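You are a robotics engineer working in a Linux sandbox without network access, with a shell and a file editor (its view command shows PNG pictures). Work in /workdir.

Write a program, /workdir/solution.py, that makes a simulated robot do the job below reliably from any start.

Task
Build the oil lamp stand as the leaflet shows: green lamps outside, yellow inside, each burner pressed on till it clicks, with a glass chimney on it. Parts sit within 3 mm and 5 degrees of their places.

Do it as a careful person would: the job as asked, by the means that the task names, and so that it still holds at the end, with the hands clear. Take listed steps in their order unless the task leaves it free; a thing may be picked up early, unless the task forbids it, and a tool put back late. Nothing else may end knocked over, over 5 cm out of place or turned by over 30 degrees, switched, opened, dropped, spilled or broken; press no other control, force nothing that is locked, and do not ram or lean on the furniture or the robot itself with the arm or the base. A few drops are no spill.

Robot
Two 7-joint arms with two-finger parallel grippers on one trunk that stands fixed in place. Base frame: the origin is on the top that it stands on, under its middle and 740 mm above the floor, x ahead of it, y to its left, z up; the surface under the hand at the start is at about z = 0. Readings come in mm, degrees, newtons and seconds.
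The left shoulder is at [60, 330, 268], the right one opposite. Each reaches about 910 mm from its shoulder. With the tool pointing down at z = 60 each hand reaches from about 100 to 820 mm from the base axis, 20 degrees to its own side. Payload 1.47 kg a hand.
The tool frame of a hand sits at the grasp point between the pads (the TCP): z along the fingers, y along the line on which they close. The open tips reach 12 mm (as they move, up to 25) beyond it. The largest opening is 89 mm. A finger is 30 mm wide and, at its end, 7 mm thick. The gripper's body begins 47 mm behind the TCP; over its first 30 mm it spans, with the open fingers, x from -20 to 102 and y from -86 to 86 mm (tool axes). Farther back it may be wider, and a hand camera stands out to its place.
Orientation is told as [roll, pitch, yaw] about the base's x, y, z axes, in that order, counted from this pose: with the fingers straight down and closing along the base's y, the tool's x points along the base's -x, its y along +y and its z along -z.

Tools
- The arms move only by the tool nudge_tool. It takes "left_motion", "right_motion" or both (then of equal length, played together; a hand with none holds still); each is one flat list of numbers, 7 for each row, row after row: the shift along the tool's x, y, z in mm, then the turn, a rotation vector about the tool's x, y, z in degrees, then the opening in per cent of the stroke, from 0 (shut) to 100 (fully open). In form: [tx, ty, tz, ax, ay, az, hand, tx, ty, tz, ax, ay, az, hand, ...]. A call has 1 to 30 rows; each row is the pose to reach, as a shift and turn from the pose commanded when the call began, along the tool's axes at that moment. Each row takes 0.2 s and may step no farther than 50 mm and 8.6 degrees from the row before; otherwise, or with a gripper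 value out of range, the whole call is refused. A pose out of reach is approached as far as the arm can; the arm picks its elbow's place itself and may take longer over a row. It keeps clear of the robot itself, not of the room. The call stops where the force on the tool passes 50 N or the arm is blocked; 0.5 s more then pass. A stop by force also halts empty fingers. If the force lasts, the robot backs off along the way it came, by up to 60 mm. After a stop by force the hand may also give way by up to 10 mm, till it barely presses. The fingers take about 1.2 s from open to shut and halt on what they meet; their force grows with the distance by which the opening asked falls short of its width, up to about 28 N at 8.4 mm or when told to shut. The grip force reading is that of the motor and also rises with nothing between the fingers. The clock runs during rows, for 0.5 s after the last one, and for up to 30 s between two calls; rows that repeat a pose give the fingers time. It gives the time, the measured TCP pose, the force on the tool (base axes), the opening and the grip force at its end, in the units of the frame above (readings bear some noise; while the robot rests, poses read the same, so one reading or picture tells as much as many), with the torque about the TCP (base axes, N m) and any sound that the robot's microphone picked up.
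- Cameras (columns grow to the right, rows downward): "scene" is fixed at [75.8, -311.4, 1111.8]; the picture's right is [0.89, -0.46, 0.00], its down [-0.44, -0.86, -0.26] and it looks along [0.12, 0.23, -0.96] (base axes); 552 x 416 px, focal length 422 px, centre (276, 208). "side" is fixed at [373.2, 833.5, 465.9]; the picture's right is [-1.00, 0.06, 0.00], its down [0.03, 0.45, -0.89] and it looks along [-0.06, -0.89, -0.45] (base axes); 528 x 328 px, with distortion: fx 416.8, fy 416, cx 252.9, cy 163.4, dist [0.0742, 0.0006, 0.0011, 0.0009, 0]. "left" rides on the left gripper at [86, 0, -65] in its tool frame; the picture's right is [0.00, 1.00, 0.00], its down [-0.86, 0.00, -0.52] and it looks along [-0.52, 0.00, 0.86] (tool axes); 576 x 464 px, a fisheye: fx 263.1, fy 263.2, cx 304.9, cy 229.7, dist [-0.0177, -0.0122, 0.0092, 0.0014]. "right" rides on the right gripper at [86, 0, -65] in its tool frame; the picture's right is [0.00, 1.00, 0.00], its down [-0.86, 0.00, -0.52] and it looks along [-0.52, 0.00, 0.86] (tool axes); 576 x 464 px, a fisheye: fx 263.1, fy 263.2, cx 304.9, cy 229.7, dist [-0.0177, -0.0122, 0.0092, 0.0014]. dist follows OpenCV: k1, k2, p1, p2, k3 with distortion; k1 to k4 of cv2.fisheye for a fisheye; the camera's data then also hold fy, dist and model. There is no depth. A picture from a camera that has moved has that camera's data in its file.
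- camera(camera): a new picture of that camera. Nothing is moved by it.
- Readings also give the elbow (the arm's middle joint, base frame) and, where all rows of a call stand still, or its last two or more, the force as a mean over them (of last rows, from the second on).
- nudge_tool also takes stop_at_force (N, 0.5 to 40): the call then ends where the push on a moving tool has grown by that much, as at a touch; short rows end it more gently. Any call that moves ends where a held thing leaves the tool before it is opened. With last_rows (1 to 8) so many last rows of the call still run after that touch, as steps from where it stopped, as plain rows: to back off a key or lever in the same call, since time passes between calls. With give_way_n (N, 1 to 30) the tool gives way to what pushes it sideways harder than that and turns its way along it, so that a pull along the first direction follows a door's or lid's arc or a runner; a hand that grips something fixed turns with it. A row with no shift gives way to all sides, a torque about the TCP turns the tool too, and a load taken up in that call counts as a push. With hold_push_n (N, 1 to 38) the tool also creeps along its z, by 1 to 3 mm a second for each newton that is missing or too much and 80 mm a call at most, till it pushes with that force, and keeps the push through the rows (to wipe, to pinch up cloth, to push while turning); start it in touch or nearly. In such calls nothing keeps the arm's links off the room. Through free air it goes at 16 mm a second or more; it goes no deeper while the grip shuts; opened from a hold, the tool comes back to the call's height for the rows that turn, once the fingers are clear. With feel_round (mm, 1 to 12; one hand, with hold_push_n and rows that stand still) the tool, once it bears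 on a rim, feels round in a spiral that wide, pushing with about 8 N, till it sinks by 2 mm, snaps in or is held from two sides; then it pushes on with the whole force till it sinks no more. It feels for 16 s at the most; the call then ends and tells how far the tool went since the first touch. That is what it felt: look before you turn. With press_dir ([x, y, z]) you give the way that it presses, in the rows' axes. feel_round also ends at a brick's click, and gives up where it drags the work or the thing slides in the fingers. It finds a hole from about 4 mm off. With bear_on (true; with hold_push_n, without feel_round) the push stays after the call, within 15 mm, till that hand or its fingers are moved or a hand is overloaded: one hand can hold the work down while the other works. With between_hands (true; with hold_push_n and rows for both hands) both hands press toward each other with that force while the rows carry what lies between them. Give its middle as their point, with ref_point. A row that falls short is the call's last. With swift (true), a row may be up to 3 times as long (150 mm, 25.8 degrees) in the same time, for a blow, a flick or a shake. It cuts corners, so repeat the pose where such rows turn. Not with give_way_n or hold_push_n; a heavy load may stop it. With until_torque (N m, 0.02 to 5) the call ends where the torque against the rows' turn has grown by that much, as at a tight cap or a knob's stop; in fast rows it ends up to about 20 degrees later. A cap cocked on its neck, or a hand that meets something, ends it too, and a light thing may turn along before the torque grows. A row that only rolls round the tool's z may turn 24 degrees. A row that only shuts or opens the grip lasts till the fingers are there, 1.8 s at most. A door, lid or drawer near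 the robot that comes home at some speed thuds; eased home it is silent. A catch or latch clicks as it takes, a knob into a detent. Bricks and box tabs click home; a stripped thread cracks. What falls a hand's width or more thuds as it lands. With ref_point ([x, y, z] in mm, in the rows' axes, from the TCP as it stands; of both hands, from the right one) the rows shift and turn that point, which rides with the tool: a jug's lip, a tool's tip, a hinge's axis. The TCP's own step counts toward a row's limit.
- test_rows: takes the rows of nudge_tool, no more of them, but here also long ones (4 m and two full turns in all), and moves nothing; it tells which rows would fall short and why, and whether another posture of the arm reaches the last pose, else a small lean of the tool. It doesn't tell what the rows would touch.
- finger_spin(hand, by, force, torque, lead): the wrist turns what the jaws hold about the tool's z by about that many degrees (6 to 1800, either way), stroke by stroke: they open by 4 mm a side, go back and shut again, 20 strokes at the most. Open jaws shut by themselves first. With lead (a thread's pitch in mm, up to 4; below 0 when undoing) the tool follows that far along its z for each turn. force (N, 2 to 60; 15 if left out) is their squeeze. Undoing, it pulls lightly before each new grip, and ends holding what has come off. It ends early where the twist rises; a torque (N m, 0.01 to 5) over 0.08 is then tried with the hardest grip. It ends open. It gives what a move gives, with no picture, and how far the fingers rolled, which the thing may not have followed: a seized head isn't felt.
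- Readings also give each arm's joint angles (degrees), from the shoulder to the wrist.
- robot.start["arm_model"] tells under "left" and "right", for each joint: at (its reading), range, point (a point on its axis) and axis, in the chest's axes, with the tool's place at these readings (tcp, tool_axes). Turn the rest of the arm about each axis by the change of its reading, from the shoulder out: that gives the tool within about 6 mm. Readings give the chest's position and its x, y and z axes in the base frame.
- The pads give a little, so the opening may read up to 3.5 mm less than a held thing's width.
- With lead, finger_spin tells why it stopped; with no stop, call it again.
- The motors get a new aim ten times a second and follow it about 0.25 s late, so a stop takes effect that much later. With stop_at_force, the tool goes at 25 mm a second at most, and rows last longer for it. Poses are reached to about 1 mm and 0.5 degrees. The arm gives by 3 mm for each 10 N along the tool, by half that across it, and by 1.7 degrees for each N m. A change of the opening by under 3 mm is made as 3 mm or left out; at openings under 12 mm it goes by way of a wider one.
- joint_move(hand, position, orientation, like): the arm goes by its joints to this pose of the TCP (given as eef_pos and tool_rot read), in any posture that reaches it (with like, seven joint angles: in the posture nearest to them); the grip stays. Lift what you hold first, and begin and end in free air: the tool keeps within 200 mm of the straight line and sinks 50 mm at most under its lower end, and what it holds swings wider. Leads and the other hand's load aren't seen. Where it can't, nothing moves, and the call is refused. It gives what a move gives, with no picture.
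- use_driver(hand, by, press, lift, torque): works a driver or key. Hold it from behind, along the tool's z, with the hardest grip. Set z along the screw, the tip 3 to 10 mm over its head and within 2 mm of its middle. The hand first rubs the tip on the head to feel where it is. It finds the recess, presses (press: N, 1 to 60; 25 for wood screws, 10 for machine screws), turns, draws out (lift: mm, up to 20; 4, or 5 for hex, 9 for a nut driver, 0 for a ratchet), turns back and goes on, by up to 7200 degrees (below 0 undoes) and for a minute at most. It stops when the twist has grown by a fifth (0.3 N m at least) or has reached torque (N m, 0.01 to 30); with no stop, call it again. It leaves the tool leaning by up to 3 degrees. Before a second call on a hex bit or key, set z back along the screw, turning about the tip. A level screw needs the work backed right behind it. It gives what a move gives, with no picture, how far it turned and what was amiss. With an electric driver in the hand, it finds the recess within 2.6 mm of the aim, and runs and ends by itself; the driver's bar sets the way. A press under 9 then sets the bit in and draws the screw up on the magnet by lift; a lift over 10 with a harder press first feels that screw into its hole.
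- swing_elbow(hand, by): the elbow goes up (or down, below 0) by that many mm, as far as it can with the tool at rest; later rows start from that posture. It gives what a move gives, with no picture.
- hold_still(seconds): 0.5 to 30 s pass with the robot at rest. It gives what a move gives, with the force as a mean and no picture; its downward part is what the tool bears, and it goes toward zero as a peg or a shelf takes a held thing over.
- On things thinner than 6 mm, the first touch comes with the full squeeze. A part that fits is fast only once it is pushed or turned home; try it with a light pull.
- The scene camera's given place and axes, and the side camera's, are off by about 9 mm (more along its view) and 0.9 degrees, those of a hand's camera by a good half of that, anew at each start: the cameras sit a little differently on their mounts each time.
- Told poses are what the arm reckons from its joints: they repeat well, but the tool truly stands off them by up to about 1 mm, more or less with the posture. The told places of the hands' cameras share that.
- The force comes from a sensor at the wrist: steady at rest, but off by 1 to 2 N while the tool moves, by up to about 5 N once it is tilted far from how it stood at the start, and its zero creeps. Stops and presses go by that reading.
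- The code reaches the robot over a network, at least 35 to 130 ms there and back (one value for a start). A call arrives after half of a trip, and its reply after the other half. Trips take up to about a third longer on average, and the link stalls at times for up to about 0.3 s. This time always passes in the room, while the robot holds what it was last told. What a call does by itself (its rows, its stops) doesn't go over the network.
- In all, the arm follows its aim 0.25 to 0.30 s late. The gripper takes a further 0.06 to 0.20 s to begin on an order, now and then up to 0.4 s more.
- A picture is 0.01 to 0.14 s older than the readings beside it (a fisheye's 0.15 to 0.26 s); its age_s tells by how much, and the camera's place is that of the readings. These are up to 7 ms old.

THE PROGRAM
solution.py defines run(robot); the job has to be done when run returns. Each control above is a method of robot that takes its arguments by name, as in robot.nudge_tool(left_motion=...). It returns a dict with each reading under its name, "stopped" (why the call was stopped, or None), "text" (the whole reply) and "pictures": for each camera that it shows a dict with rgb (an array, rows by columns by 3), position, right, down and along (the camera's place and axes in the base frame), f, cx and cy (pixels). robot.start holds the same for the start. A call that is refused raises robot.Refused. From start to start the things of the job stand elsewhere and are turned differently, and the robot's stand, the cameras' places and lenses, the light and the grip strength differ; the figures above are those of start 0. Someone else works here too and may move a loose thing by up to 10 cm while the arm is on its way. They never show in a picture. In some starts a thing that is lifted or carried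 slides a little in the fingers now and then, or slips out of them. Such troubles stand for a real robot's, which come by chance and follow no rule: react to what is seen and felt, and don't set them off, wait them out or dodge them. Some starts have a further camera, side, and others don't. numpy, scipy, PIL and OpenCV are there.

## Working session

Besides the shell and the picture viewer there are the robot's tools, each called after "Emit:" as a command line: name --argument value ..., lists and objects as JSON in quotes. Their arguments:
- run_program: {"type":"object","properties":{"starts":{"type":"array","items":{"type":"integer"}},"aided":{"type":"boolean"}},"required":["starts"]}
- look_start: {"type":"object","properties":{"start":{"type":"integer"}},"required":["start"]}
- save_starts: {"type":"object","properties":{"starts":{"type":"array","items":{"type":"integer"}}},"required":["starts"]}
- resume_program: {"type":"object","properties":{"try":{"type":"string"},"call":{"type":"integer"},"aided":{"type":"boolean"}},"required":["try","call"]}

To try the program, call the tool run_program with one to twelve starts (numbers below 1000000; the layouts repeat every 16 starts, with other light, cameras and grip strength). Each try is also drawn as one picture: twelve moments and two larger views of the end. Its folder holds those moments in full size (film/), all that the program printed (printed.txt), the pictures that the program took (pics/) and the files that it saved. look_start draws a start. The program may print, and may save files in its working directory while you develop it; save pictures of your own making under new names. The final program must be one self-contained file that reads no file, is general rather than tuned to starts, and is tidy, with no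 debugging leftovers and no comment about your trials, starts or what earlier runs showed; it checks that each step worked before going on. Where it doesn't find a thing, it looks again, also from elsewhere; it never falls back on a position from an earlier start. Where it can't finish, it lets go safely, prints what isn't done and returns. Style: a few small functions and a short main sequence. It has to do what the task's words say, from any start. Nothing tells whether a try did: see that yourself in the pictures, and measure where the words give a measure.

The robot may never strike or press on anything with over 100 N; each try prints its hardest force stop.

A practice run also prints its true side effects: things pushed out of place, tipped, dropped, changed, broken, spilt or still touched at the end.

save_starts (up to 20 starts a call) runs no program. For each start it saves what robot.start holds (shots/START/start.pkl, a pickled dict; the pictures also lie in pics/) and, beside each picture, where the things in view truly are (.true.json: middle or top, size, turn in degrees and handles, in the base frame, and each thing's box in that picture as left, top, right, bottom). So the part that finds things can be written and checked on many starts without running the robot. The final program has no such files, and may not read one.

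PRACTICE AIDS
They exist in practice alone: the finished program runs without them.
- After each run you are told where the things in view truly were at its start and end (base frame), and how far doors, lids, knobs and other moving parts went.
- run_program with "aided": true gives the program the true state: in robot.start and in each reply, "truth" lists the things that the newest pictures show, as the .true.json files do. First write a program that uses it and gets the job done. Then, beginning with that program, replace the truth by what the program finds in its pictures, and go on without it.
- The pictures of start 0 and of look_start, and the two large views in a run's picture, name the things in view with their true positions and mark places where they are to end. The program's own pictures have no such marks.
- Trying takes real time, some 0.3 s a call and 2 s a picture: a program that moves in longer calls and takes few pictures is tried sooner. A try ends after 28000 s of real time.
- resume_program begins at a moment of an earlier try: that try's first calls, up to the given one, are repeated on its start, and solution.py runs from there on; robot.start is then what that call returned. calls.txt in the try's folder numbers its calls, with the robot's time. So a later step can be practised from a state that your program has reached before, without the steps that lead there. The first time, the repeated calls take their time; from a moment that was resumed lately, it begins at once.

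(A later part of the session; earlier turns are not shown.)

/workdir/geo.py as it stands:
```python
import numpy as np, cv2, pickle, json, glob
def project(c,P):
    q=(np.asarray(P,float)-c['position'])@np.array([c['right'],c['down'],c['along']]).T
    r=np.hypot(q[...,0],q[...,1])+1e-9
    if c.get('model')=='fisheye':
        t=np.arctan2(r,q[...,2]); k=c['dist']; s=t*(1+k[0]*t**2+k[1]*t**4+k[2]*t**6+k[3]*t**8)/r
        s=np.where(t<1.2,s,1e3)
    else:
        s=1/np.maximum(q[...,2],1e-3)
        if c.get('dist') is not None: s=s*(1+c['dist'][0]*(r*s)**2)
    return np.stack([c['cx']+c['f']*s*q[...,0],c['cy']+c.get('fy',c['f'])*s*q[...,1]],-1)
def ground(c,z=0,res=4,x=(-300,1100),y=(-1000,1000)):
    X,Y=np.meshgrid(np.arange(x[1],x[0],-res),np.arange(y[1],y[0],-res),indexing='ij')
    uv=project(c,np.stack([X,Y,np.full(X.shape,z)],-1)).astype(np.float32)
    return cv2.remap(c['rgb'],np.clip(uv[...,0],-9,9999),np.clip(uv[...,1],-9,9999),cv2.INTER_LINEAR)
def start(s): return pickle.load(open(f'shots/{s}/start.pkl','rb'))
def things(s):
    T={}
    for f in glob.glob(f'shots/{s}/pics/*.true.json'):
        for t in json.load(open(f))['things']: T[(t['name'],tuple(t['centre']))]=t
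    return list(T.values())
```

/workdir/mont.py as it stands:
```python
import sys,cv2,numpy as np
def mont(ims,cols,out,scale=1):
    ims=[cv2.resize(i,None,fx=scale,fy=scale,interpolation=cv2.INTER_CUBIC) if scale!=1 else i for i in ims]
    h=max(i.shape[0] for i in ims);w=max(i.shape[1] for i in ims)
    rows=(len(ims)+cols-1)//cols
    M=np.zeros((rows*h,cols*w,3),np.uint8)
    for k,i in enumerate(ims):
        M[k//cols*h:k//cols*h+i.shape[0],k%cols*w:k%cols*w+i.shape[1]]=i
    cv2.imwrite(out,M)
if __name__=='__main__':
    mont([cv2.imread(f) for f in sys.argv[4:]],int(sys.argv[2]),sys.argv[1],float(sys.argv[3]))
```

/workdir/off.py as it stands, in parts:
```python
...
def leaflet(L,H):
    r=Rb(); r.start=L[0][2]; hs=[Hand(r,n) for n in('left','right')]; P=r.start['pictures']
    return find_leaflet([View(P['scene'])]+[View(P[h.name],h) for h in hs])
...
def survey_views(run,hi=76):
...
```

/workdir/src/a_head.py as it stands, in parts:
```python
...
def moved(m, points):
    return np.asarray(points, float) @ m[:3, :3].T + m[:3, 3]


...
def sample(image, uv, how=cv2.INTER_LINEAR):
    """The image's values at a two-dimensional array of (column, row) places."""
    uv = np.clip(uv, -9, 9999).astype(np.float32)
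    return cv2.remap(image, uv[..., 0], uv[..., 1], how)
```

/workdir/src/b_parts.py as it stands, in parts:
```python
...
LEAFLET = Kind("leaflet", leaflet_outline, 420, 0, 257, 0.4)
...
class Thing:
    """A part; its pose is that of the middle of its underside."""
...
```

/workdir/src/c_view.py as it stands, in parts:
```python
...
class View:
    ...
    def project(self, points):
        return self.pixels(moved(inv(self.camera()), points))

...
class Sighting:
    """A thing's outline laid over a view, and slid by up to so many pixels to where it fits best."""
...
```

```bash
cd /workdir && cat dbg_log.py sub.py rep.py seg.sh pr.sh tr.py x.sh xbase.py off.py t22.py; ls runs | tail -20; ls runs/049_start66 | head
```

```text
import pickle as _pickle, traceback as _tb
np.set_printoptions(suppress=True,linewidth=200)
_N={'stand foot':'foot','bamboo rail':'rail','bamboo post':'post','lamp tank':'tank','wick burner':'burner','lamp chimney':'chimney'}
class _Rec:
    def __init__(s, robot): s._r=robot; s.start=robot.start; s.Refused=robot.Refused; s.log=[('start',{},robot.start)]; s.n=0; s.last=dict(robot.start)
    def __getattr__(s, k):
        f=getattr(s._r,k)
        def g(**kw):
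            try: rep=f(**kw)
            except s.Refused as e: print('   REFUSED',k,str(e)[:200]); raise
            s.n+=1; s.log.append((k,kw,rep)); s.last.update(rep)
            if k=='test_rows':
                if 'fall short' in rep['text']: print('   [%d]'%s.n,rep['text'][:200])
            else:
                extra=[l[:160] for l in rep['text'].split('\n') if not l.startswith(('left_','right_','chest','clock','left j','right j','stops so far','taken')) and 'as much as was asked' not in l]
                if extra: print('   [%d]'%s.n,k,extra)
            return rep
        return g
def CALL(): return '[%d t=%.0f]'%(REC.n,REC.last['clock'])
def TRUE(thing):
    T=REC.last.get('truth') or []
    if isinstance(T,dict): T=T.get('things',[])
    c=moved(thing.pose,(0,0,29.5 if thing.kind is FOOT else thing.kind.height/2))
    T=[t for t in T if _N.get(t['name'])==thing.kind.name]
    if not T: return ''
    t=min(T,key=lambda t:np.linalg.norm(c-t['centre'])); return 'err%s tilt %s'%((c-t['centre']).round(1),t.get('tilt'))
_run=run
def run(robot):
    global REC
    REC=r=_Rec(robot)
    try: _run(r)
    except Exception: print(_tb.format_exc()[-700:])
    finally:
        _pickle.dump(r.log,open('log.pkl','wb'))
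        for _ in range(30): print(' '*90)
def sub(f,a,b,cnt=1):
    f='/workdir/src/'+f; s=open(f).read(); assert a in s,(f,a); open(f,'w').write(s.replace(a,b,cnt))
def cut(f,a,b,new):
    """replace from start of a up to (not incl.) b"""
    f='/workdir/src/'+f; s=open(f).read(); i=s.index(a); j=s.index(b,i) if b else len(s); open(f,'w').write(s[:i]+new+s[j:])
"""terse verdict of the last N runs from log.pkl truth / printed.txt"""
import sys,glob,re,pickle,numpy as np
for d in sorted(glob.glob('runs/*'))[-int(sys.argv[1]):]:
    P=[l for l in open(d+'/printed.txt').read().split('\n') if l.strip()]
    steps=[l for l in P if '->' in l]
    print('==',d[5:],len(steps),'moves:',' '.join(re.search(r'(\w+) \[[^\]]*\] ->',l)[1][0]+(l.split('plans')[1].split() or ['NONE'])[0].split(':')[0].replace('l0','L').replace('r0','R') for l in steps))
    for l in P:
        if re.search(r'Looking|Not done|Error|Trouble|NoWay|REFUSED|thud|stopped|out of reach|fall short|left the',l): print('   ',l.strip()[:170])
#!/bin/bash
# seg.sh RUN pattern before after : terse part of the print
grep -v '^ *$' /workdir/runs/$1*/printed.txt | sed -E 's/-0\. /0 /g; s/-0\.\]/0]/g; s/\. / /g; s/\.\]/]/g; s/ +/ /g; s/\[ /[/g; s/ \]/]/g; s/ tilt 0//; s/ t=[0-9]+//' | grep -E -m${5:-9} -B$3 -A$4 -- "$2" | cut -c1-210
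#!/bin/bash
# pr.sh N : terse print of the last N runs
cd /workdir
for d in $(ls -d runs/* | tail -${1:-1}); do echo "== $d"; grep -v '^ *$' $d/printed.txt | sed -E 's/-0\. /0 /g; s/-0\.\]/0]/g; s/\. / /g; s/\.\]/]/g; s/ +/ /g; s/\[ /[/g; s/ \]/]/g; s/ tilt 0//; s/ t=[0-9]+//' | cut -c1-${2:-330}; done
import pickle,sys,glob,numpy as np
L=pickle.load(open(glob.glob(f'runs/{sys.argv[1]}*/log.pkl')[0],'rb')); a,b=int(sys.argv[2]),int(sys.argv[3]); names=sys.argv[4:]
for i in range(a,b+1):
    k,kw,r=L[i]; T=r.get('truth') or []
    hn='left' if 'left_motion' in kw or 'left' in (kw.get('hand'),kw.get('camera')) else 'right'
    print(i,k[:5],len(kw.get(hn+'_motion',[]))//7,r.get('clock'),*[str(r.get(hn+x)).replace(' ','') for x in('_eef_pos','_force','_width')],' '.join('%s%d,%d,%d/%d'%(t['name'].split()[-1][:2],*t['centre'],t['tilt']) for t in T if any(n in t['name'] for n in names) and (t['centre'][2]>60 or 'all' in names)))
#!/bin/bash
cd /workdir; cat src/*.py xbase.py $1 dbg_log.py > solution.py
def mk(robot,name):
    h=Hand.__new__(Hand); h.robot=robot; h.name=name; h.side=1 if name=='left' else -1; h.shoulder=np.array([60,330*h.side,268.]); h.mount=np.zeros(6); h.held=None; h.opening=0; h.clicked=False
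    h.read(robot.hold_still(seconds=0.5)); h.aim=h.pose; h.opening=h.width; return h
def st(h,tag=''):
    r=REC.last; T=[(t['name'][-4:-2],*map(int,t['centre']),t['tilt']) for t in r.get('truth',[]) if t['centre'][2]>60]
    print(tag,h.pose[:3,3].round(1),h.force,' '.join('%s%d,%d,%d/%d'%t for t in T))
def bad(): return 'thud' in REC.last['text'] or 'passed its limit' in REC.last['text']
def along(x,z,yaw,w,y=0): return pose(432,32,0,yaw=96)@pose(x,y,z+tip_reach(w),yaw=yaw)@DOWN
def go(h,ps,**o):
    h.read(h.robot.nudge_tool(**h.rows(ps),**o)); h.aim=ps[-1] if not h.stopped else h.pose
def where(h,tag):
    h.robot.camera(camera='scene'); print(tag,h.pose[:3,3].round(1),h.force,' '.join('%s%d,%d,%d/%d'%(t['name'][-4:-2],*t['centre'],t['tilt']) for t in REC.last['truth'] if t['centre'][2]>60 or 'tank' in t['name']))
def bear(hand,limit):
    start, rest, steer = hand.pose, hand.force, np.zeros(3)
    slant = 0.4 * unit((hand.shoulder - start[:3, 3]) * (1, 1, 0))
    for _ in range(40):
        force, drift = hand.force - rest, (hand.pose - start)[:3, 3]
        if force[2] > limit: break
        if force[2] > 1: steer += (0.2 * force - 0.4 * drift) * (1, 1, 0)
        spring = max(hand.pose[2, 3] - hand.aim[2, 3], 0)
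        spring += min(1 + 0.3 * spring, 2.5)
        hand.play([pose(*steer + spring * slant + (0, 0, drift[2] - spring)) @ start] * 2)
def hover(h,tool,z=300):
    q=h.polar_of(tool); p=h.polar(); q[2]=z
    for k in (1,2): h.swing(p+(q-p)*k/2)
import pickle,glob,sys,time,json
import geo
from mont import mont
exec(''.join(open(f).read() for f in sorted(glob.glob('src/*.py'))))
np.set_printoptions(suppress=True,linewidth=170)
class Rb: pass
def load(run):
    L=pickle.load(open(glob.glob(f'runs/{run}*/log.pkl')[0],'rb')); r=Rb(); r.start=L[0][2]
    H={n:Hand(r,n) for n in('left','right')}; V=[]
    for i,l in enumerate(L):
        if 'left_eef_pos' in l[2]:
            for h in H.values(): h.read(l[2])
        if l[0]=='camera' and l[1]['camera'] in H:
            n=l[1]['camera']; v=View(l[2]['pictures'][n],H[n]); v.i=i; V.append(v)
    return L,list(H.values()),V
def draw(thing,view,scale=3,pad=12):
    s=Sighting(thing,view); uv=s.uv
    lo=np.clip(uv.min(0)-pad,0,[575,463]).astype(int); hi=np.clip(uv.max(0)+pad,0,[575,463]).astype(int)
    im=cv2.resize(view.picture['rgb'][lo[1]:hi[1],lo[0]:hi[0],::-1],None,fx=scale,fy=scale,interpolation=cv2.INTER_CUBIC)
    for p in (uv-lo+.5)*scale-.5: cv2.circle(im,tuple(np.round(p*16).astype(int)),12,(0,0,255),-1,cv2.LINE_AA,4)
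    return im
NAMES={'stand foot':'foot','bamboo rail':'rail','bamboo post':'post','lamp tank':'tank','wick burner':'burner','lamp chimney':'chimney'}
def TRUE(t): return ''
def CALL(): return ''
def leaflet(L,H):
    r=Rb(); r.start=L[0][2]; hs=[Hand(r,n) for n in('left','right')]; P=r.start['pictures']
    return find_leaflet([View(P['scene'])]+[View(P[h.name],h) for h in hs])
def true_room(s):
    st=geo.start(s); r=Rb(); r.start=st; H=[Hand(r,n) for n in('left','right')]
    room=Room(H,leaflet([(0,0,st)],H)); K={k.name:k for k in(FOOT,RAIL,POST,TANK,BURNER,CHIMNEY)}
    for t in geo.things(s):
        th=Thing(K[NAMES[t['name']]],pose(*t['centre'][:2],yaw=t['yaw'] if t['size'][0]>200 else 0))
        if th.kind is FOOT: room.built=[th]+[Thing(PEG,th.pose@pose(x,0,FOOT_TOP)) for x in PEGS]
        else: room.loose.append(th)
    return room
def survey_views(run,hi=76):
    L=pickle.load(open(glob.glob(f'runs/{run}*/log.pkl')[0],'rb')); r=Rb(); r.start=L[0][2]
    H={n:Hand(r,n) for n in('left','right')}; V=[]
    P=open(glob.glob(f'runs/{run}*/printed.txt')[0]).read()
    for h,m in zip(H.values(),re.findall(r'mount \[([^\]]*)\]',P)): h.mount=np.array(m.split(),float)
    for i,l in enumerate(L[:hi]):
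        if 'left_eef_pos' in l[2]:
            for h in H.values(): h.read(l[2])
        if l[0]=='camera' and l[1]['camera'] in H:
            n=l[1]['camera']; v=View(l[2]['pictures'][n],H[n]); v.i=i; V.append(v)
    return L,list(H.values()),V
from off import *
def resurvey(run,lo=0,hi=76,room=None):
    L,H,V=survey_views(run,hi); V=[v for v in V if v.tool[2,3]>250 and v.i>lo]
    room=Room(H,leaflet(L,H)); t=time.time(); room.built=[1]
    find_rail(V,room); room.built=[]; refine_leaflet(V,room); find_stand(V,room); check_stand(V,room)
    find_small_parts(V,room,(POST,TANK,BURNER,LAMP,CHIMNEY)); print(len(room.loose),round(time.time()-t))
    return L,H,V,room
if __name__=='__main__':
  for run in sys.argv[1:]:
    L,H,V,room=resurvey(run); print([s.pose()[:2,3] for s in room.free_slots(TANK)])
040_start32
041_start32
042_start32
043_start18
044_start18
045_start18
046_start18
047_start1
048_start48
048_start49
048_start50
048_start51
048_start52
048_start54
048_start56
048_start58
049_start64
049_start65
049_start66
049_start67
calls.txt
film
film.png
log.pkl
pics
printed.txt
solution.py
```

View /workdir/start0/pics/000_scene.png

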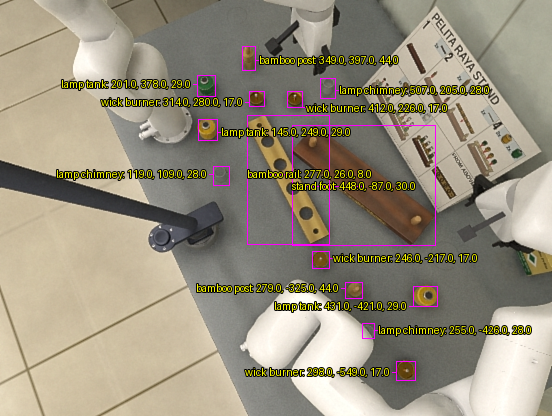

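```bash
cd /workdir && ls v | head -50; cat lf.py | head -30; ./seg.sh 049_start66 'Looking|lamp' 2 2 30 | head -120
```

```text
a.png
b.png
c.png
o1.txt
o2.txt
from fitlib import *
from geo import start, ground
from mont import mont
# leaflet shape: overlay a guess on pictures from several cameras
def leaf(x,y,a,w,d,h,z0=0):
    P,T=cat([line((0,w,z0),(0,-w,z0),40),line((0,-w,z0),(d,-w,h),25),line((d,-w,h),(d,w,h),40),line((d,w,h),(0,w,z0),25)])
    M=Rot.from_euler('z',a,degrees=True).as_matrix(); return P@M.T+[x,y,0],T@M.T
L=pickle.load(open('runs/002_start1/log.pkl','rb'))
V=[r['pictures']['left'] for t,c,r in L if t=='leaflet']+[start(1)['pictures'][h] for h in('left','right')]
x=np.array([600,10,0,220,170,240,3.])
for reach in (20,15,10,6,4,3):
    E=[edges(c,*leaf(*x),reach,(-.5,-.5,-.5)) for c in V]
    r=least_squares(lambda x:np.concatenate([((project(c,leaf(*x)[0])-e[0])*e[1]).sum(1)[e[2]>15] for c,e in zip(V,E)]),x,loss='cauchy',f_scale=reach/3); x=r.x
print(x.round(1),np.median(abs(r.fun)))
s=start(1)['pictures']
P=np.r_[leaf(*x)[0],line((x[0]+220,-700,0),(x[0]+220,700,0),100)[0]]
mont([draw(c,P,1,900) for c in (V[1],V[3],s['side'])],3,'v/a.png')
obs=[(V[1],(0,-1),(153,61)),(V[1],(0,1),(490,59)),(V[1],(1,-1),(151,306)),(V[1],(1,1),(500,298)),(V[3],(0,-1),(111,254)),(V[3],(0,1),(329,252)),(V[3],(1,1),(335,452)),(s['side'],(0,-1),(392,259)),(s['side'],(0,1),(410,161)),(s['side'],(1,1),(501,72))]
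def res(x):
    M=Rot.from_euler('z',x[2],degrees=True).as_matrix()
    return np.concatenate([project(c,M@[k*x[4],j*x[3],k*x[5]]+[x[0],x[1],0])-uv for c,(k,j),uv in obs])
r=least_squares(res,[600,10,0,220,170,240]); print(r.x.round(1),r.fun.round(1))
tank [513 -315] -> [442 -85 92] [276] plans r0:6 r15:11 r-15:13
 see tank [0 0 0 0 0 0] 0.01 err[-38.5 -43.6 0] [282]
Looking again: the tank is not where it was.
 leaflet [-1 1 0 0 0 0] 0.79 foot [430.2 33.1] 96.1 0.32 err[-0.8 1.1 -0.5]
+ta 0.76 +ta 0.73 +ta 0.69 -la 0.04 -ta 0.09 
--
 [440] nudge_tool ['heard: snap']
 press [0.1 0.2 -1.7] [-1.2 0.2 19.5] 42.4 True [440]
 see lamp [-2.5 2.1 -1.6 -2.1 -0.6 0] 0.22 [445]
Looking again: the lamp is not where it was.
 leaflet [0 0 0 0 0 0] 0.79 foot [430.3 32.8] 96.0 0.31 err[-0.7 0.8 -0.5]
+ta 0.73 +ta 0.75 +ta 0.73 -la 0.09 -ta 0.12 
--
 grip 47.7 [-0.4 0.3 0.3] [541]
 down [289.9 -110.6 43.8] [-0.2 0.1 0.5] [548]
lamp [239 6] -> [425 70 92] [550] plans l0:6 r0:6 l15:11
 see lamp [0.2 0.1 0 0 0 0] 0.64 [556]
 grip 47.7 [-0.5 0.3 0.4] [559]
 slid 0.5 0.49 [565]
 see rail [1.2 -1.2 0 0 0 -0.1] 0.97 err[0.6 0.5 0] [565]
 touch [-0.4 -0.1 0.1 0.1 0 -0.2] [-0.4 0.1 0.2] [568]
 see lamp [2.4 0.9 -2.4 0.7 -0.7 0] 0.67 [572]
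burner [344 442] -> [290 -111 52] [572] plans l0:6 l15:11 l-15:11
 see burner [0.1 -0.2 0 0 0 0] 0.8 err[-1.1 0.9 -0.5] [579]
--
 [600] nudge_tool ['heard: snap']
 press [0 0.4 -2.1] [-0.3 0.6 22.1] 43.1 True [600]
 see lamp [0.6 1.5 -1.8 0 0.6 0] 0.74 [605]
tank [434 -7] -> [250 10 0] [605] plans l0:6 r0:7 r15:11
 see tank [-0.7 2 0 0 0 0] 0.71 err[0.5 0.8 0] [611]
 grip 47.7 [-0.4 0.1 0.5] [614]
 down [250.3 10.5 44.3] [-0.3 0.2 0.8] [621]
lamp [290 -111] -> [435 -6 92] [623] plans l0:6 r0:7 r15:11
 see lamp [-0.3 1.3 0 0 0 0] 0.72 [629]
 grip 47.7 [-0.4 0.1 0.5] [632]
 slid 0.0 0.5 [638]
 see rail [-0.2 0.2 0 0 0 -0.1] 0.96 err[0.4 0.3 0] [638]
 touch [-0.3 -0.7 -0.1 -0.2 -0.1 0] [-0.6 0 0.5] [641]
 see lamp [0.9 -1.2 -0.7 -0.5 -0.2 0] 0.63 [645]
burner [100 -121] -> [250 11 52] [645] plans r0:6 r15:11 l15:11
 see burner [0.4 -0.8 0 0 0 0] 0.81 err[0.9 -0.6 -0.5] [656]
--
 touch [0.1 0.3 -0.3 -0.1 0 0] [0.1 0.5 -0.1] [668]
 press [-0.2 -0.1 -7.5] [0.3 0.2 16.2] 43.1 False [676]
 see lamp [0.6 -1 -0.9 -0.1 0.3 0] 0.74 [681]
 see lamp [2.2 -0.5 0 0 0 0] 0.7 [692]
 [701] nudge_tool ['heard: snap']
 press [-0.8 0.4 -2.4] [-1.1 0.2 15.2] 33.6 True [701]
--
 touch [-0.8 0.2 -0.5 0 0 0.1] [0 0.2 -0.2] [744]
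 press [-0.2 0.1 -7.9] [0.7 0.4 16.4] 43.1 False [751]
 see lamp [1.2 -2.3 -1.5 -0.6 -0.2 0] 0.69 [756]
 see lamp [-1.8 -2 0 0 0 0] 0.74 [760]
 [776] nudge_tool ['stopped in row 2 (right hand): the force on the tool passed its limit at 52 N (the readings are from after the stop); the commanded pose is now the measured one']
 press [-1.7 -0.9 -4.6] [-4.2 -2.7 37.9] 32.9 False [776]
Looking again: a burner doesn't click.
 leaflet [0 0 0 0 0 0] 0.81 foot [430.3 33.5] 96.1 0.32 err[-0.7 1.5 -0.5]
+la 0.65 +la 0.65 -la 0.08 -la 0.04 -ta 0.11 -ta 0.11 -ch 0.17 -ch 0.15 
lay 254 9 0.70, lay 181 -92 0.67, ch 210 380 0.40, ch 122 170 0.39, ch 86 -225 0.34, ch 493 -220 0.33, cl [730 -364] 50cl [768 -436] 16[864]
 see lamp [-0.5 0 0 0 0 0] 0.72 [871]
 press [-1.4 -0.5 -3.2] [-4 -1.4 38.5] 32.5 False [886]
 [887] nudge_tool ['stopped in row 8 (right hand): the held thing left the tool; the commanded pose is now the measured one']
Looking again: a burner doesn't click.
 leaflet [0 0 0 0 0 0] 0.81 foot [430.4 33.4] 96.1 0.31 err[-0.6 1.4 -0.5]
+la 0.65 +la 0.64 -la 0.08 -la 0.04 -ta 0.10 -ta 0.10 -ch 0.17 -ch 0.15 
lay 255 9 0.70, lay 181 -92 0.67, ch 122 170 0.40, ch 211 380 0.40, ch 492 -221 0.34, ch 87 -224 0.33, cl [730 -368] 50cl [770 -434] 18[974]
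 see lamp [-0.4 -0.3 0 0 0 0] 0.74 [981]
 press [-1.6 -0.6 -4.2] [-4.1 -2.9 38.1] 38.8 False [996]
Looking again: a burner doesn't click.
 leaflet [0 0 0 0 0 0] 0.8 foot [430.4 33.8] 96.1 0.31 err[-0.6 1.8 -0.5]
+la 0.63 +la 0.63 -la 0.08 -la 0.05 -ta 0.09 -ta 0.11 -ch 0.15 -ch 0.15 
lay 258 10 0.70, lay 181 -92 0.68, ch 122 170 0.40, ch 211 380 0.40, ch 493 -220 0.35, ch 86 -225 0.34, cl [732 -368] 49cl [768 -436] 16[1085]
 see lamp [-0.5 -0.2 0 0 0 0] 0.74 [1092]
 press [-2.1 -1.2 -2.4] [-5.1 -5 43.7] 32.9 False [1107]
 [1108] nudge_tool ['stopped in row 8 (right hand): the held thing left the tool; the commanded pose is now the measured one']
Looking again: a burner doesn't click.
 leaflet [0 0 0 0 0 0] 0.8 foot [430.5 33.5] 96.1 0.31 err[-0.5 1.5 -0.5]
+la 0.63 +la 0.63 -la 0.08 -la 0.05 -ta 0.10 -ta 0.11 -ch 0.16 -ch 0.15 
lay 259 11 0.69, lay 181 -92 0.67, ch 210 380 0.41, ch 122 171 0.41, ch 492 -221 0.36, ch 87 -225 0.34, cl [730 -370] 50[1195]
 see lamp [-0.4 0 0 0 0 0] 0.74 [1202]
 [1214] nudge_tool ['stopped in row 1 (right hand): the held thing left the tool; the commanded pose is now the measured one']
 press [-0.3 -0.1 -2.4] [-0.6 0.2 19.2] 24.9 False [1214]
Looking again: a burner doesn't click.
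 leaflet [0 0 0 0 0 0] 0.8 foot [430.3 34.4] 96.1 0.32 err[-0.7 2.4 -0.5]
+la 0.62 +la 0.63 -la 0.08 -la 0.04 -ta 0.11 -ta 0.11 -ch 0.15 -ch 0.14 
lay 261 13 0.70, lay 181 -92 0.68, ch 122 171 0.41, ch 210 380 0.40, ch 492 -220 0.35, ch 86 -224 0.33, cl [732 -368] 49cl [768 -436] 16[1302]
 see lamp [-0.4 -0.2 0 0 0 0] 0.74 [1309]
 press [-1.7 -0.8 -2.5] [-3.6 -2.5 40.5] 31.5 False [1324]
 [1325] nudge_tool ['stopped in row 5 (right hand): the held thing left the tool; the commanded pose is now the measured one']
Looking again: a burner doesn't click.
Not in place: 2 of 4 lamps, 4 of 4 chimneys
```

```bash
cd /workdir && cat > t23.py <<'E'
from off import *
L,H,V=survey_views('049_start66',700)
# leaflet picture: the view that sees it best
lf=leaflet(L,H); sheet=Thing(LEAFLET,lf)
best=sorted(V[:40],key=lambda v:-Sighting(sheet,v).share*1e3+np.linalg.norm(v.told[:3,3]-moved(lf,(70,0,130))))[0]
g=np.stack(np.meshgrid(np.linspace(215,-215,1000),np.linspace(1.02,-.02,710)),-1)
P=moved(lf,np.stack([148.5*g[...,1],g[...,0],257*g[...,1]],-1))
im=sample(best.rgb,best.project(P),cv2.INTER_CUBIC)
cv2.imwrite('v/a.png',np.clip(im,0,255).astype(np.uint8)[...,::-1])
ims=[v.picture['rgb'][...,::-1] for v in V if v.i in (445,605)]
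cv2.imwrite('v/b.png',np.hstack(ims))
for v in V:
    if v.i in (445,605): print(v.i,v.tool[:3,3],v.hand.name)
E
python3 t23.py; python3 tr.py 049_start66 428 446 tank burner all | cut -c1-200
```

```text
445 [249.   -1.3 158.6] left
605 [ 290.4 -109.1  157. ] left
428 nudge 5 671.6 [277.7,27.5,138.9] [-0.3,0.2,0.0] 42.4 ta443,-84,121/0 ta426,71,121/0 ta435,-7,121/0 ta248,-2,29/0 bu277,26,127/1 bu175,-404,17/0 bu345,441,17/0 bu99,-121,17/0
429 test_ 4 None None None None ta443,-84,121/0 ta426,71,121/0 ta435,-7,121/0 ta248,-2,29/0 bu277,26,127/1 bu175,-404,17/0 bu345,441,17/0 bu99,-121,17/0
430 hold_ 0 672.8 [175.8,-528.7,339.8] [-0.1,0.3,-0.1] 58.0 ta443,-84,121/0 ta426,71,121/0 ta435,-7,121/0 ta248,-2,29/0 bu277,27,127/1 bu175,-404,17/0 bu345,441,17/0 bu99,-121,17/0
431 camer 0 None None None None ta443,-84,121/0 ta426,71,121/0 ta435,-7,121/0 ta248,-2,29/0 bu277,27,127/1 bu175,-404,17/0 bu345,441,17/0 bu99,-121,17/0
432 nudge 3 674.4 [248.5,-0.6,138.9] [-0.3,0.3,-0.2] 42.4 ta443,-84,121/0 ta426,71,121/0 ta435,-7,121/0 ta248,-2,29/0 bu247,-2,127/0 bu175,-404,17/0 bu345,441,17/0 bu99,-121,17/0
433 nudge 5 676.2 [249.2,-1.2,93.7] [-0.3,0.4,0.0] 42.4 ta443,-84,121/0 ta426,71,121/0 ta435,-7,121/0 ta248,-2,29/0 bu248,-2,82/1 bu175,-404,17/0 bu345,441,17/0 bu99,-121,17/0
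434 nudge 9 678.7 [249.0,-1.3,81.7] [-0.4,0.2,-0.1] 42.4 ta443,-84,121/0 ta426,71,121/0 ta435,-7,121/0 ta248,-2,29/0 bu248,-2,70/0 bu175,-404,17/0 bu345,441,17/0 bu99,-121,17/0
435 nudge 2 679.8 [248.9,-1.0,80.8] [-0.2,-0.2,2.2] 42.4 ta443,-84,121/0 ta426,71,121/0 ta435,-7,121/0 ta248,-2,29/0 bu248,-2,69/0 bu175,-404,17/0 bu345,441,17/0 bu99,-121,17/0
436 nudge 2 680.9 [249.0,-1.1,80.8] [-0.9,0.9,5.6] 42.4 ta443,-84,121/0 ta426,71,121/0 ta435,-7,121/0 ta248,-2,29/0 bu248,-2,69/0 bu175,-404,17/0 bu345,441,17/0 bu99,-121,17/0
437 nudge 2 682.0 [249.2,-1.3,80.8] [-0.7,0.4,7.4] 42.4 ta443,-84,121/0 ta426,71,121/0 ta435,-7,121/0 ta248,-2,29/0 bu248,-2,69/0 bu175,-404,17/0 bu345,441,17/0 bu99,-121,17/0
438 nudge 2 683.1 [249.3,-1.4,80.7] [-1.2,0.6,11.5] 42.4 ta443,-84,121/0 ta426,71,121/0 ta435,-7,121/0 ta248,-2,29/0 bu248,-3,69/0 bu175,-404,17/0 bu345,441,17/0 bu99,-121,17/0
439 nudge 2 684.2 [249.1,-1.5,80.9] [-0.9,2.4,18.0] 42.4 ta443,-84,121/0 ta426,71,121/0 ta435,-7,121/0 ta248,-2,29/0 bu248,-3,69/0 bu175,-404,17/0 bu345,441,17/0 bu99,-121,17/0
440 nudge 2 685.3 [249.1,-1.1,80.0] [-1.6,0.4,19.4] 42.4 ta443,-84,121/0 ta426,71,121/0 ta435,-7,121/0 ta248,-2,29/0 bu248,-2,68/0 bu175,-404,17/0 bu345,441,17/0 bu99,-121,17/0
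441 nudge 4 686.8 [248.9,-1.1,80.3] [-0.4,0.2,-0.4] 42.4 ta443,-84,121/0 ta426,71,121/0 ta435,-7,121/0 ta248,-2,30/0 bu248,-2,68/0 bu175,-404,17/0 bu345,441,17/0 bu99,-121,17/0
442 nudge 1 688.0 [248.9,-1.1,80.2] [-0.4,0.2,-0.1] 52.4 ta443,-84,121/0 ta426,71,121/0 ta435,-7,121/0 ta243,3,30/3 bu245,1,69/3 bu175,-404,17/0 bu345,441,17/0 bu99,-121,17/0
443 nudge 5 689.7 [249.0,-1.3,158.9] [-0.4,0.2,0.0] 52.4 ta443,-84,121/0 ta426,71,121/0 ta435,-7,121/0 ta240,6,29/0 bu240,6,68/0 bu175,-404,17/0 bu345,441,17/0 bu99,-121,17/0
444 hold_ 0 690.8 [175.9,-528.6,339.8] [-0.1,0.3,0.0] 58.0 ta443,-84,121/0 ta426,71,121/0 ta435,-7,121/0 ta239,6,29/0 bu239,6,68/0 bu175,-404,17/0 bu345,441,17/0 bu99,-121,17/0
445 camer 0 None None None None ta443,-84,121/0 ta426,71,121/0 ta435,-7,121/0 ta239,6,29/0 bu239,6,68/0 bu175,-404,17/0 bu345,441,17/0 bu99,-121,17/0
446 nudge 1 692.3 [249.0,-1.3,158.6] [-0.4,0.3,0.0] 62.3 ta443,-84,121/0 ta426,71,121/0 ta435,-7,121/0 ta239,6,29/0 bu239,6,68/0 bu175,-404,17/0 bu345,441,17/0 bu99,-121,17/0
```

View /workdir/v/a.png

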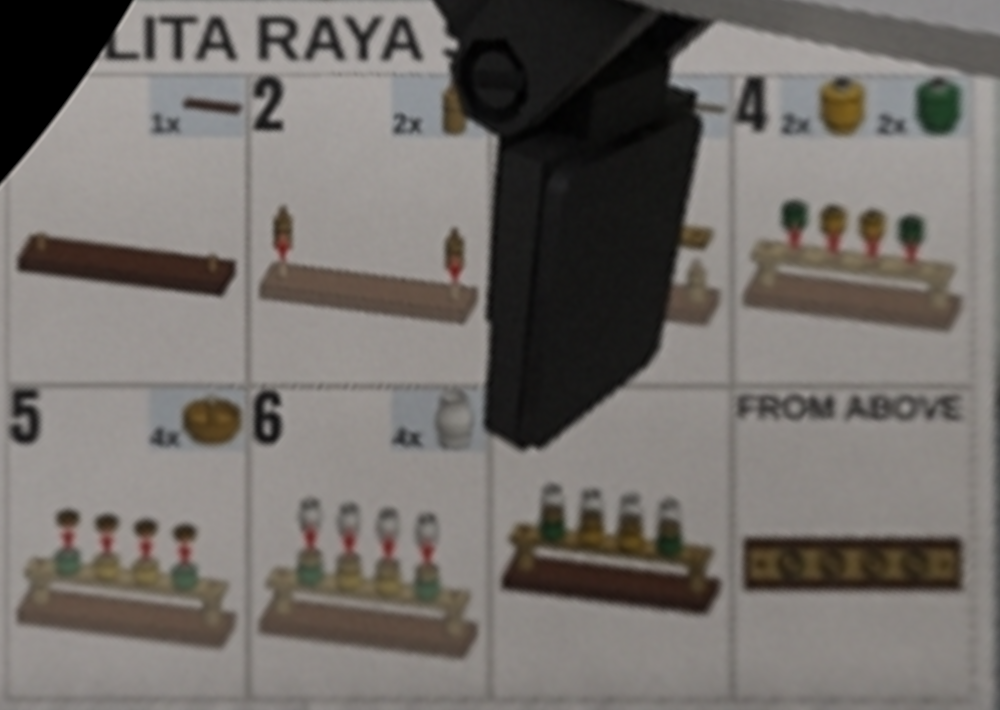

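View /workdir/v/b.png

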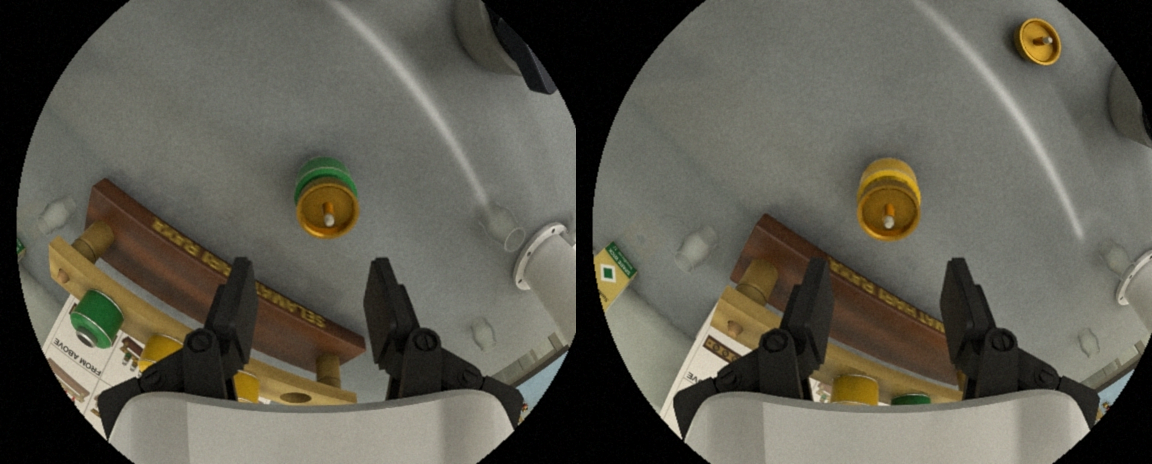

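```bash
cd /workdir && ./seg.sh 049_start65 'Looking' 6 1 30; ./seg.sh 049_start6[47] 'Looking' 6 1 30; for r in 64 65 66 67; do ./seg.sh 049_start$r 'press \[.*(True|False)' 0 1 30 | grep -v '^--' | cut -c1-110; echo; done
```

```text
 slid -0.5 0.58 err[-0.1 0.4 0.7] [423]
 see tank [-0.1 0.7 0 0 0 0] 0.76 err[0.2 0.6 0] [423]
 touch [0.3 -0.3 -0.4 0 0 0.4] [0.7 -0.1 -0.3] [426]
 [432] nudge_tool ['heard: snap']
 press [0 -0.1 -1.7] [-0.6 -0.8 19.6] 42.5 True [432]
 see lamp [-3.6 0.3 0.7 0.1 -0.4 0] 0.29 [437]
Looking again: the lamp is not where it was.
 leaflet [0 0 0 0 0 0] 0.72 foot [386.6 -15.7] 95.7 0.26 err[0.6 0.3 -0.5]
/workdir/runs/049_start64/printed.txt: grip 47.7 [0.1 0.6 0.1] [375]
/workdir/runs/049_start64/printed.txt: down [250.3 -0.4 43.8] [0.1 0.3 0.1] [382]
/workdir/runs/049_start64/printed.txt:burner [411 225] -> [250 0 52] [384] plans l0:6 r0:9 l15:11
/workdir/runs/049_start64/printed.txt: see burner [0.7 0.2 0 0 0 0] 0.79 err[-0.6 -0.4 -0.5] [391]
/workdir/runs/049_start64/printed.txt: grip 42.9 [0.3 0 0.1] [394]
/workdir/runs/049_start64/printed.txt: [396] nudge_tool ['heard: thud', 'stopped in row 5 (left hand): the held thing left the tool; the commanded pose is now the measured one']
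/workdir/runs/049_start64/printed.txt:Looking again: the left hand was held up on its way.
/workdir/runs/049_start64/printed.txt: leaflet [0 -1 0 0 0 0] 0.66 foot [449.1 -88.3] 111.8 0.27 err[1.1 -1.3 -0.5]
/workdir/runs/049_start64/printed.txt:+la 0.69 +ta 0.66 +ta 0.72 -la 0.05 -ta 0.10 -ch 0.14 
/workdir/runs/049_start64/printed.txt:tay 251 0 0.84, bu 246 -217 0.66, bu 298 -549 0.65, bu 350 287 0.60, ch 255 -426 0.48, ch 507 205 0.47, ch 119 108 0.42, ch 90 731 -462 0.27, [481]
/workdir/runs/049_start64/printed.txt:burner [350 287] -> [251 0 52] [481] plans l0:5 l15:10 l-15:10
/workdir/runs/049_start64/printed.txt: see burner [-0.1 0.2 0 0 0 0] 0.77 err[-0.7 0.4 -0.5] [488]
/workdir/runs/049_start64/printed.txt: grip 0.0 [0.6 0.2 -0.2] [491]
/workdir/runs/049_start64/printed.txt:Looking again: the burner is not in the left hand.
/workdir/runs/049_start64/printed.txt: leaflet [0 0 0 0 0 0] 0.66 foot [448.3 -86.8] 111.8 0.27 err[0.3 0.2 -0.5]
 press [-0.1 -0.2 -1.6] [-0.9 1 21.5] 42.4 True [329]
 see lamp [-0.4 2.2 -2.6 0.7 -0.4 0] 0.69 [334]
 press [0 -0.1 -1.2] [0 0.6 19] 42.9 True [602]
 see lamp [-0.1 0.7 -1.1 0.1 -0.4 0] 0.76 [607]
 press [-0.2 0.1 -1.8] [-0.5 -0.5 25.9] 42.4 True [678]
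 see lamp [0.3 -0.8 -1.8 0 0 0] 0.78 [683]
 press [-0.4 -0.6 -8.3] [2.1 1.8 17.7] 41.6 False [764]
 see lamp [3.2 -0.8 -1.4 0.5 -0.4 0] 0.74 [769]
 press [-0.2 0.3 -2.5] [-0.9 0.5 14] 33.9 True [789]
 [790] nudge_tool ['stopped in row 4 (left hand): the held thing left the tool; the commanded pose is now the 

 press [-0.2 -0.4 -24.3] [0.1 0.1 -0.2] 33.8 False [185]
 see post [-0.4 0.3 -0.4 0 0.2 0] 0.6 err[-0.2 0.7 -0.9] [190]
 press [0 0.2 -3.3] [1 0 15.8] 43.2 True [358]
 see lamp [2.5 0.1 -2.5 -0.6 -0.7 0] 0.74 [363]
 press [0 -0.1 -1.7] [-0.6 -0.8 19.6] 42.5 True [432]
 see lamp [-3.6 0.3 0.7 0.1 -0.4 0] 0.29 [437]
 press [-0.4 0 -6.5] [0.3 0 16.3] 42.8 False [597]
 see lamp [0.6 0.2 -0.8 1 -0.3 0] 0.73 [602]
 press [-1.2 -1.3 -2.7] [-2.6 -2.7 24.1] 33.1 True [616]
 [617] nudge_tool ['stopped in row 4 (right hand): the held thing left the tool; the commanded pose is now the
 press [-0.3 -0.2 -2] [-1.6 -2.4 22.5] 42.8 True [695]
 see lamp [0.5 -1.3 -2.8 -0.4 0.1 0] 0.67 [700]

 press [-0.9 -0.2 -10.3] [0.3 -0.3 -0.3] 47.7 False [222]
 see tank [-0.2 1.2 -0.4 0 -0.4 0] 0.72 err[0.1 1.5 -0.4] [227]
 press [0.1 0.2 -1.7] [-1.2 0.2 19.5] 42.4 True [440]
 see lamp [-2.5 2.1 -1.6 -2.1 -0.6 0] 0.22 [445]
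 press [0 0.4 -2.1] [-0.3 0.6 22.1] 43.1 True [600]
 see lamp [0.6 1.5 -1.8 0 0.6 0] 0.74 [605]
 press [-0.2 -0.1 -7.5] [0.3 0.2 16.2] 43.1 False [676]
 see lamp [0.6 -1 -0.9 -0.1 0.3 0] 0.74 [681]
 press [-0.8 0.4 -2.4] [-1.1 0.2 15.2] 33.6 True [701]
tank [442 -85] -> [180 -90 0] [703] plans l0:6 r0:6 r15:11
 press [-0.2 0.1 -7.9] [0.7 0.4 16.4] 43.1 False [751]
 see lamp [1.2 -2.3 -1.5 -0.6 -0.2 0] 0.69 [756]
 press [-1.7 -0.9 -4.6] [-4.2 -2.7 37.9] 32.9 False [776]
Looking again: a burner doesn't click.
 press [-1.4 -0.5 -3.2] [-4 -1.4 38.5] 32.5 False [886]
 [887] nudge_tool ['stopped in row 8 (right hand): the held thing left the tool; the commanded pose is now the
 press [-1.6 -0.6 -4.2] [-4.1 -2.9 38.1] 38.8 False [996]
Looking again: a burner doesn't click.
 press [-2.1 -1.2 -2.4] [-5.1 -5 43.7] 32.9 False [1107]
 [1108] nudge_tool ['stopped in row 8 (right hand): the held thing left the tool; the commanded pose is now th
 press [-0.3 -0.1 -2.4] [-0.6 0.2 19.2] 24.9 False [1214]
Looking again: a burner doesn't click.
 press [-1.7 -0.8 -2.5] [-3.6 -2.5 40.5] 31.5 False [1324]
 [1325] nudge_tool ['stopped in row 5 (right hand): the held thing left the tool; the commanded pose is now th

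 press [0.1 -0.6 -1.8] [-1 -0.7 26.3] 41.9 True [315]
 see lamp [2.2 0.9 -2.6 -0.1 -0.6 0] 0.68 [320]
 press [-0.4 0 -1.4] [-2.5 -0.5 21.8] 42.8 True [383]
 see lamp [0.2 0.4 -1.3 -0.1 -0.1 0] 0.75 [388]
 press [0.3 -0.3 -5.9] [3 2.7 17.2] 43.1 True [456]
 see lamp [0.8 2.2 -1.6 0.1 0.4 0] 0.76 [461]
 press [0 -0.1 -3.7] [0.6 1.1 26.4] 41.9 True [532]
 see lamp [2.7 -0.1 -2.6 0.1 -0.9 0] 0.72 [537]
```

```bash
cd /workdir && python3 tr.py 049_start65 430 438 tank burner all | cut -c1-200; python3 tr.py 049_start64 480 493 burner all | cut -c1-200; python3 tr.py 049_start64 393 399 burner all | cut -c1-200; python3 tr.py 049_start65 158 168 post all | cut -c1-200;  python3 tr.py 049_start66 206 214 tank all | cut -c1-200
```

```text
430 nudge 2 615.1 [229.8,-0.4,81.3] [0.5,-1.2,11.7] 42.5 ta400,-133,121/0 ta230,-1,29/0 ta391,-55,121/0 ta376,100,121/0 bu230,-1,69/0 bu519,-157,17/0 bu376,100,160/0 bu441,-332,17/0
431 nudge 2 616.1 [230.1,-0.4,81.2] [-0.7,-0.9,17.4] 42.5 ta400,-133,121/0 ta230,-1,29/0 ta391,-55,121/0 ta376,100,121/0 bu230,-1,69/1 bu519,-157,17/0 bu376,100,160/0 bu441,-332,17/0
432 nudge 2 617.0 [229.9,-0.6,79.8] [0.1,-0.9,19.3] 42.5 ta400,-133,121/0 ta230,-1,29/0 ta391,-55,121/0 ta376,100,121/0 bu230,-1,68/0 bu519,-157,17/0 bu376,100,160/0 bu441,-332,17/0
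433 nudge 4 618.5 [229.5,-1.0,79.8] [0.2,-0.4,0.4] 42.5 ta400,-133,121/0 ta230,-1,29/0 ta391,-55,121/0 ta376,100,121/0 bu230,-1,68/0 bu519,-157,17/0 bu376,100,160/0 bu441,-332,17/0
434 nudge 1 619.5 [229.5,-1.0,79.6] [0.5,0.0,-0.4] 52.6 ta400,-133,121/0 ta226,-5,30/2 ta391,-55,121/0 ta376,100,121/0 bu227,-5,68/2 bu519,-157,17/0 bu376,100,160/0 bu441,-332,17/0
435 nudge 5 621.0 [229.7,-0.7,158.3] [0.5,-0.2,-0.6] 52.6 ta400,-133,121/0 ta223,-7,29/0 ta391,-55,121/0 ta376,100,121/0 bu223,-7,68/0 bu519,-157,17/0 bu376,100,160/0 bu441,-332,17/0
436 hold_ 0 622.1 [229.6,-0.7,158.3] [0.5,-0.1,-0.4] 52.6 ta400,-133,121/0 ta223,-7,29/0 ta391,-55,121/0 ta376,100,121/0 bu223,-7,68/0 bu519,-157,17/0 bu376,100,160/0 bu441,-332,17/0
437 camer 0 None None None None ta400,-133,121/0 ta223,-7,29/0 ta391,-55,121/0 ta376,100,121/0 bu223,-7,68/0 bu519,-157,17/0 bu376,100,160/0 bu441,-332,17/0
438 nudge 1 623.4 [175.3,528.7,339.9] [-0.4,-0.7,-1.0] 67.7 ta400,-133,121/0 ta223,-7,29/0 ta391,-55,121/0 ta376,100,121/0 bu223,-7,68/0 bu519,-157,17/0 bu376,100,160/0 bu441,-332,17/0
480 nudge 3 690.2 [176.4,-649.2,340.6] [-0.1,-0.5,0.2] 67.2 bu351,287,17/0 bu246,-217,17/0 bu405,22,160/0 bu298,-549,17/0
481 joint 0 694.1 [174.9,-529.1,340.3] [0.3,-0.8,0.3] 67.2 bu351,287,17/0 bu246,-217,17/0 bu405,22,160/0 bu298,-549,17/0
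482 joint 0 725.7 [296.2,444.1,339.6] [0.3,0.2,-0.3] 0.0 bu351,287,17/0 bu246,-217,17/0 bu405,22,160/0 bu298,-549,17/0
483 joint 0 727.3 [350.3,286.7,339.3] [0.2,0.2,-0.3] 0.0 bu351,287,17/0 bu246,-217,17/0 bu405,22,160/0 bu298,-549,17/0
484 nudge 7 729.3 [349.6,287.5,138.7] [0.4,0.2,-0.5] 63.7 bu351,287,17/0 bu246,-217,17/0 bu405,22,160/0 bu298,-549,17/0
485 test_ 4 None None None None bu351,287,17/0 bu246,-217,17/0 bu405,22,160/0 bu298,-549,17/0
486 nudge 1 730.2 [349.6,287.5,138.9] [0.5,0.1,-0.5] 63.7 bu351,287,17/0 bu246,-217,17/0 bu405,22,160/0 bu298,-549,17/0
487 hold_ 0 731.2 [174.9,-529.1,340.2] [0.1,-1.0,0.1] 67.2 bu351,287,17/0 bu246,-217,17/0 bu405,22,160/0 bu298,-549,17/0
488 camer 0 None None None None bu351,287,17/0 bu246,-217,17/0 bu405,22,160/0 bu298,-549,17/0
489 nudge 3 732.6 [349.9,287.7,98.3] [0.5,0.3,-0.2] 63.7 bu351,287,17/0 bu246,-217,17/0 bu405,22,160/0 bu298,-549,17/0
490 nudge 8 736.2 [350.7,287.5,28.3] [0.5,0.0,-0.1] 63.7 bu444,257,17/0 bu246,-217,17/0 bu405,22,160/0 bu298,-549,17/0
491 nudge 1 737.8 [350.6,287.5,28.3] [0.6,0.2,-0.2] 0.0 bu444,257,17/0 bu246,-217,17/0 bu405,22,160/0 bu298,-549,17/0
492 nudge 1 738.8 [350.6,287.5,28.2] [0.4,0.0,-0.1] 9.9 bu444,257,17/0 bu246,-217,17/0 bu405,22,160/0 bu298,-549,17/0
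493 nudge 7 740.8 [351.0,287.7,128.8] [0.5,0.0,-0.5] 9.9 bu444,257,17/0 bu246,-217,17/0 bu405,22,160/0 bu298,-549,17/0
393 nudge 8 589.7 [411.4,226.0,27.9] [0.4,0.3,-0.1] 63.7 bu412,226,17/0 bu246,-217,17/0 bu405,22,160/0 bu298,-549,17/0
394 nudge 1 591.6 [411.5,226.0,28.1] [0.3,0.0,0.1] 42.9 bu412,226,17/0 bu246,-217,17/0 bu405,22,160/0 bu298,-549,17/0
395 nudge 7 593.6 [411.6,225.4,138.4] [0.4,0.1,-0.7] 42.9 bu412,225,127/0 bu246,-217,17/0 bu405,22,160/0 bu298,-549,17/0
396 nudge 5 595.3 [309.0,256.2,139.0] [0.2,0.4,-0.1] 14.7 bu347,284,21/18 bu246,-217,17/0 bu405,22,160/0 bu298,-549,17/0
397 nudge 1 596.2 [309.2,256.1,139.0] [0.2,0.0,0.0] 0.0 bu351,287,17/0 bu246,-217,17/0 bu405,22,160/0 bu298,-549,17/0
398 nudge 7 598.2 [308.9,256.5,239.2] [0.1,0.1,-0.2] 0.0 bu351,287,17/0 bu246,-217,17/0 bu405,22,160/0 bu298,-549,17/0
399 nudge 1 599.2 [175.2,-529.4,339.8] [0.7,-0.5,0.3] 67.2 bu351,287,17/0 bu246,-217,17/0 bu405,22,160/0 bu298,-549,17/0
158 test_ 4 None None None None po369,155,72/0 po403,-228,184/0
159 hold_ 0 229.1 [402.9,-223.9,195.5] [0.0,0.0,-0.2] 33.8 po369,155,72/0 po403,-227,184/0
160 camer 0 None None None None po369,155,72/0 po403,-227,184/0
161 nudge 3 230.4 [403.5,-182.9,194.9] [-0.1,0.0,-0.5] 33.8 po369,155,72/0 po404,-187,183/0
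162 nudge 7 233.2 [404.2,-182.6,119.2] [-0.1,0.1,-0.6] 33.8 po369,155,72/0 po404,-186,107/0
163 nudge 24 235.6 [403.7,-183.4,108.5] [-0.3,0.0,-0.5] 33.8 po370,155,72/0 po404,-187,97/0
164 hold_ 0 236.6 [403.7,-183.4,108.5] [-0.2,0.0,-0.4] 33.8 po370,155,72/0 po404,-187,97/0
165 camer 0 None None None None po370,155,72/0 po404,-187,97/0
166 nudge 2 237.7 [403.9,-183.5,107.3] [-0.3,0.2,-0.5] 33.8 po370,155,72/0 po404,-187,96/0
167 nudge 2 238.7 [403.9,-183.4,106.1] [-0.3,0.0,-0.6] 33.8 po370,155,72/0 po404,-187,94/0
168 nudge 2 239.7 [403.7,-183.4,105.0] [-0.3,0.1,-0.5] 33.8 po370,155,72/0 po404,-187,93/0
206 test_ 4 None None None None ta552,-271,29/0 ta470,293,29/0 ta176,-24,29/0 ta419,190,204/0
207 hold_ 0 329.7 [175.5,-528.1,340.4] [0.1,0.0,0.2] 44.1 ta552,-271,29/0 ta470,293,29/0 ta176,-24,29/0 ta419,190,204/0
208 camer 0 None None None None ta552,-271,29/0 ta470,293,29/0 ta176,-24,29/0 ta419,190,204/0
209 nudge 3 331.3 [418.7,148.8,218.7] [-0.4,0.2,-0.4] 47.7 ta552,-271,29/0 ta470,293,29/0 ta176,-24,29/0 ta418,148,204/0
210 nudge 6 334.0 [417.8,147.9,154.6] [-0.5,0.3,-0.2] 47.7 ta552,-271,29/0 ta470,293,29/0 ta176,-24,29/0 ta418,147,140/0
211 nudge 13 336.0 [418.0,148.7,147.4] [-0.4,0.8,0.2] 47.7 ta552,-271,29/0 ta470,293,29/0 ta176,-24,29/0 ta418,147,133/0
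212 hold_ 0 337.2 [175.5,-528.1,340.4] [0.1,0.0,0.1] 44.1 ta552,-271,29/0 ta470,293,29/0 ta176,-24,29/0 ta418,147,133/0
213 camer 0 None None None None ta552,-271,29/0 ta470,293,29/0 ta176,-24,29/0 ta418,147,133/0
214 nudge 2 338.5 [418.0,148.6,147.6] [-0.7,0.4,0.0] 47.7 ta552,-271,29/0 ta470,293,29/0 ta176,-24,29/0 ta418,147,133/0
```

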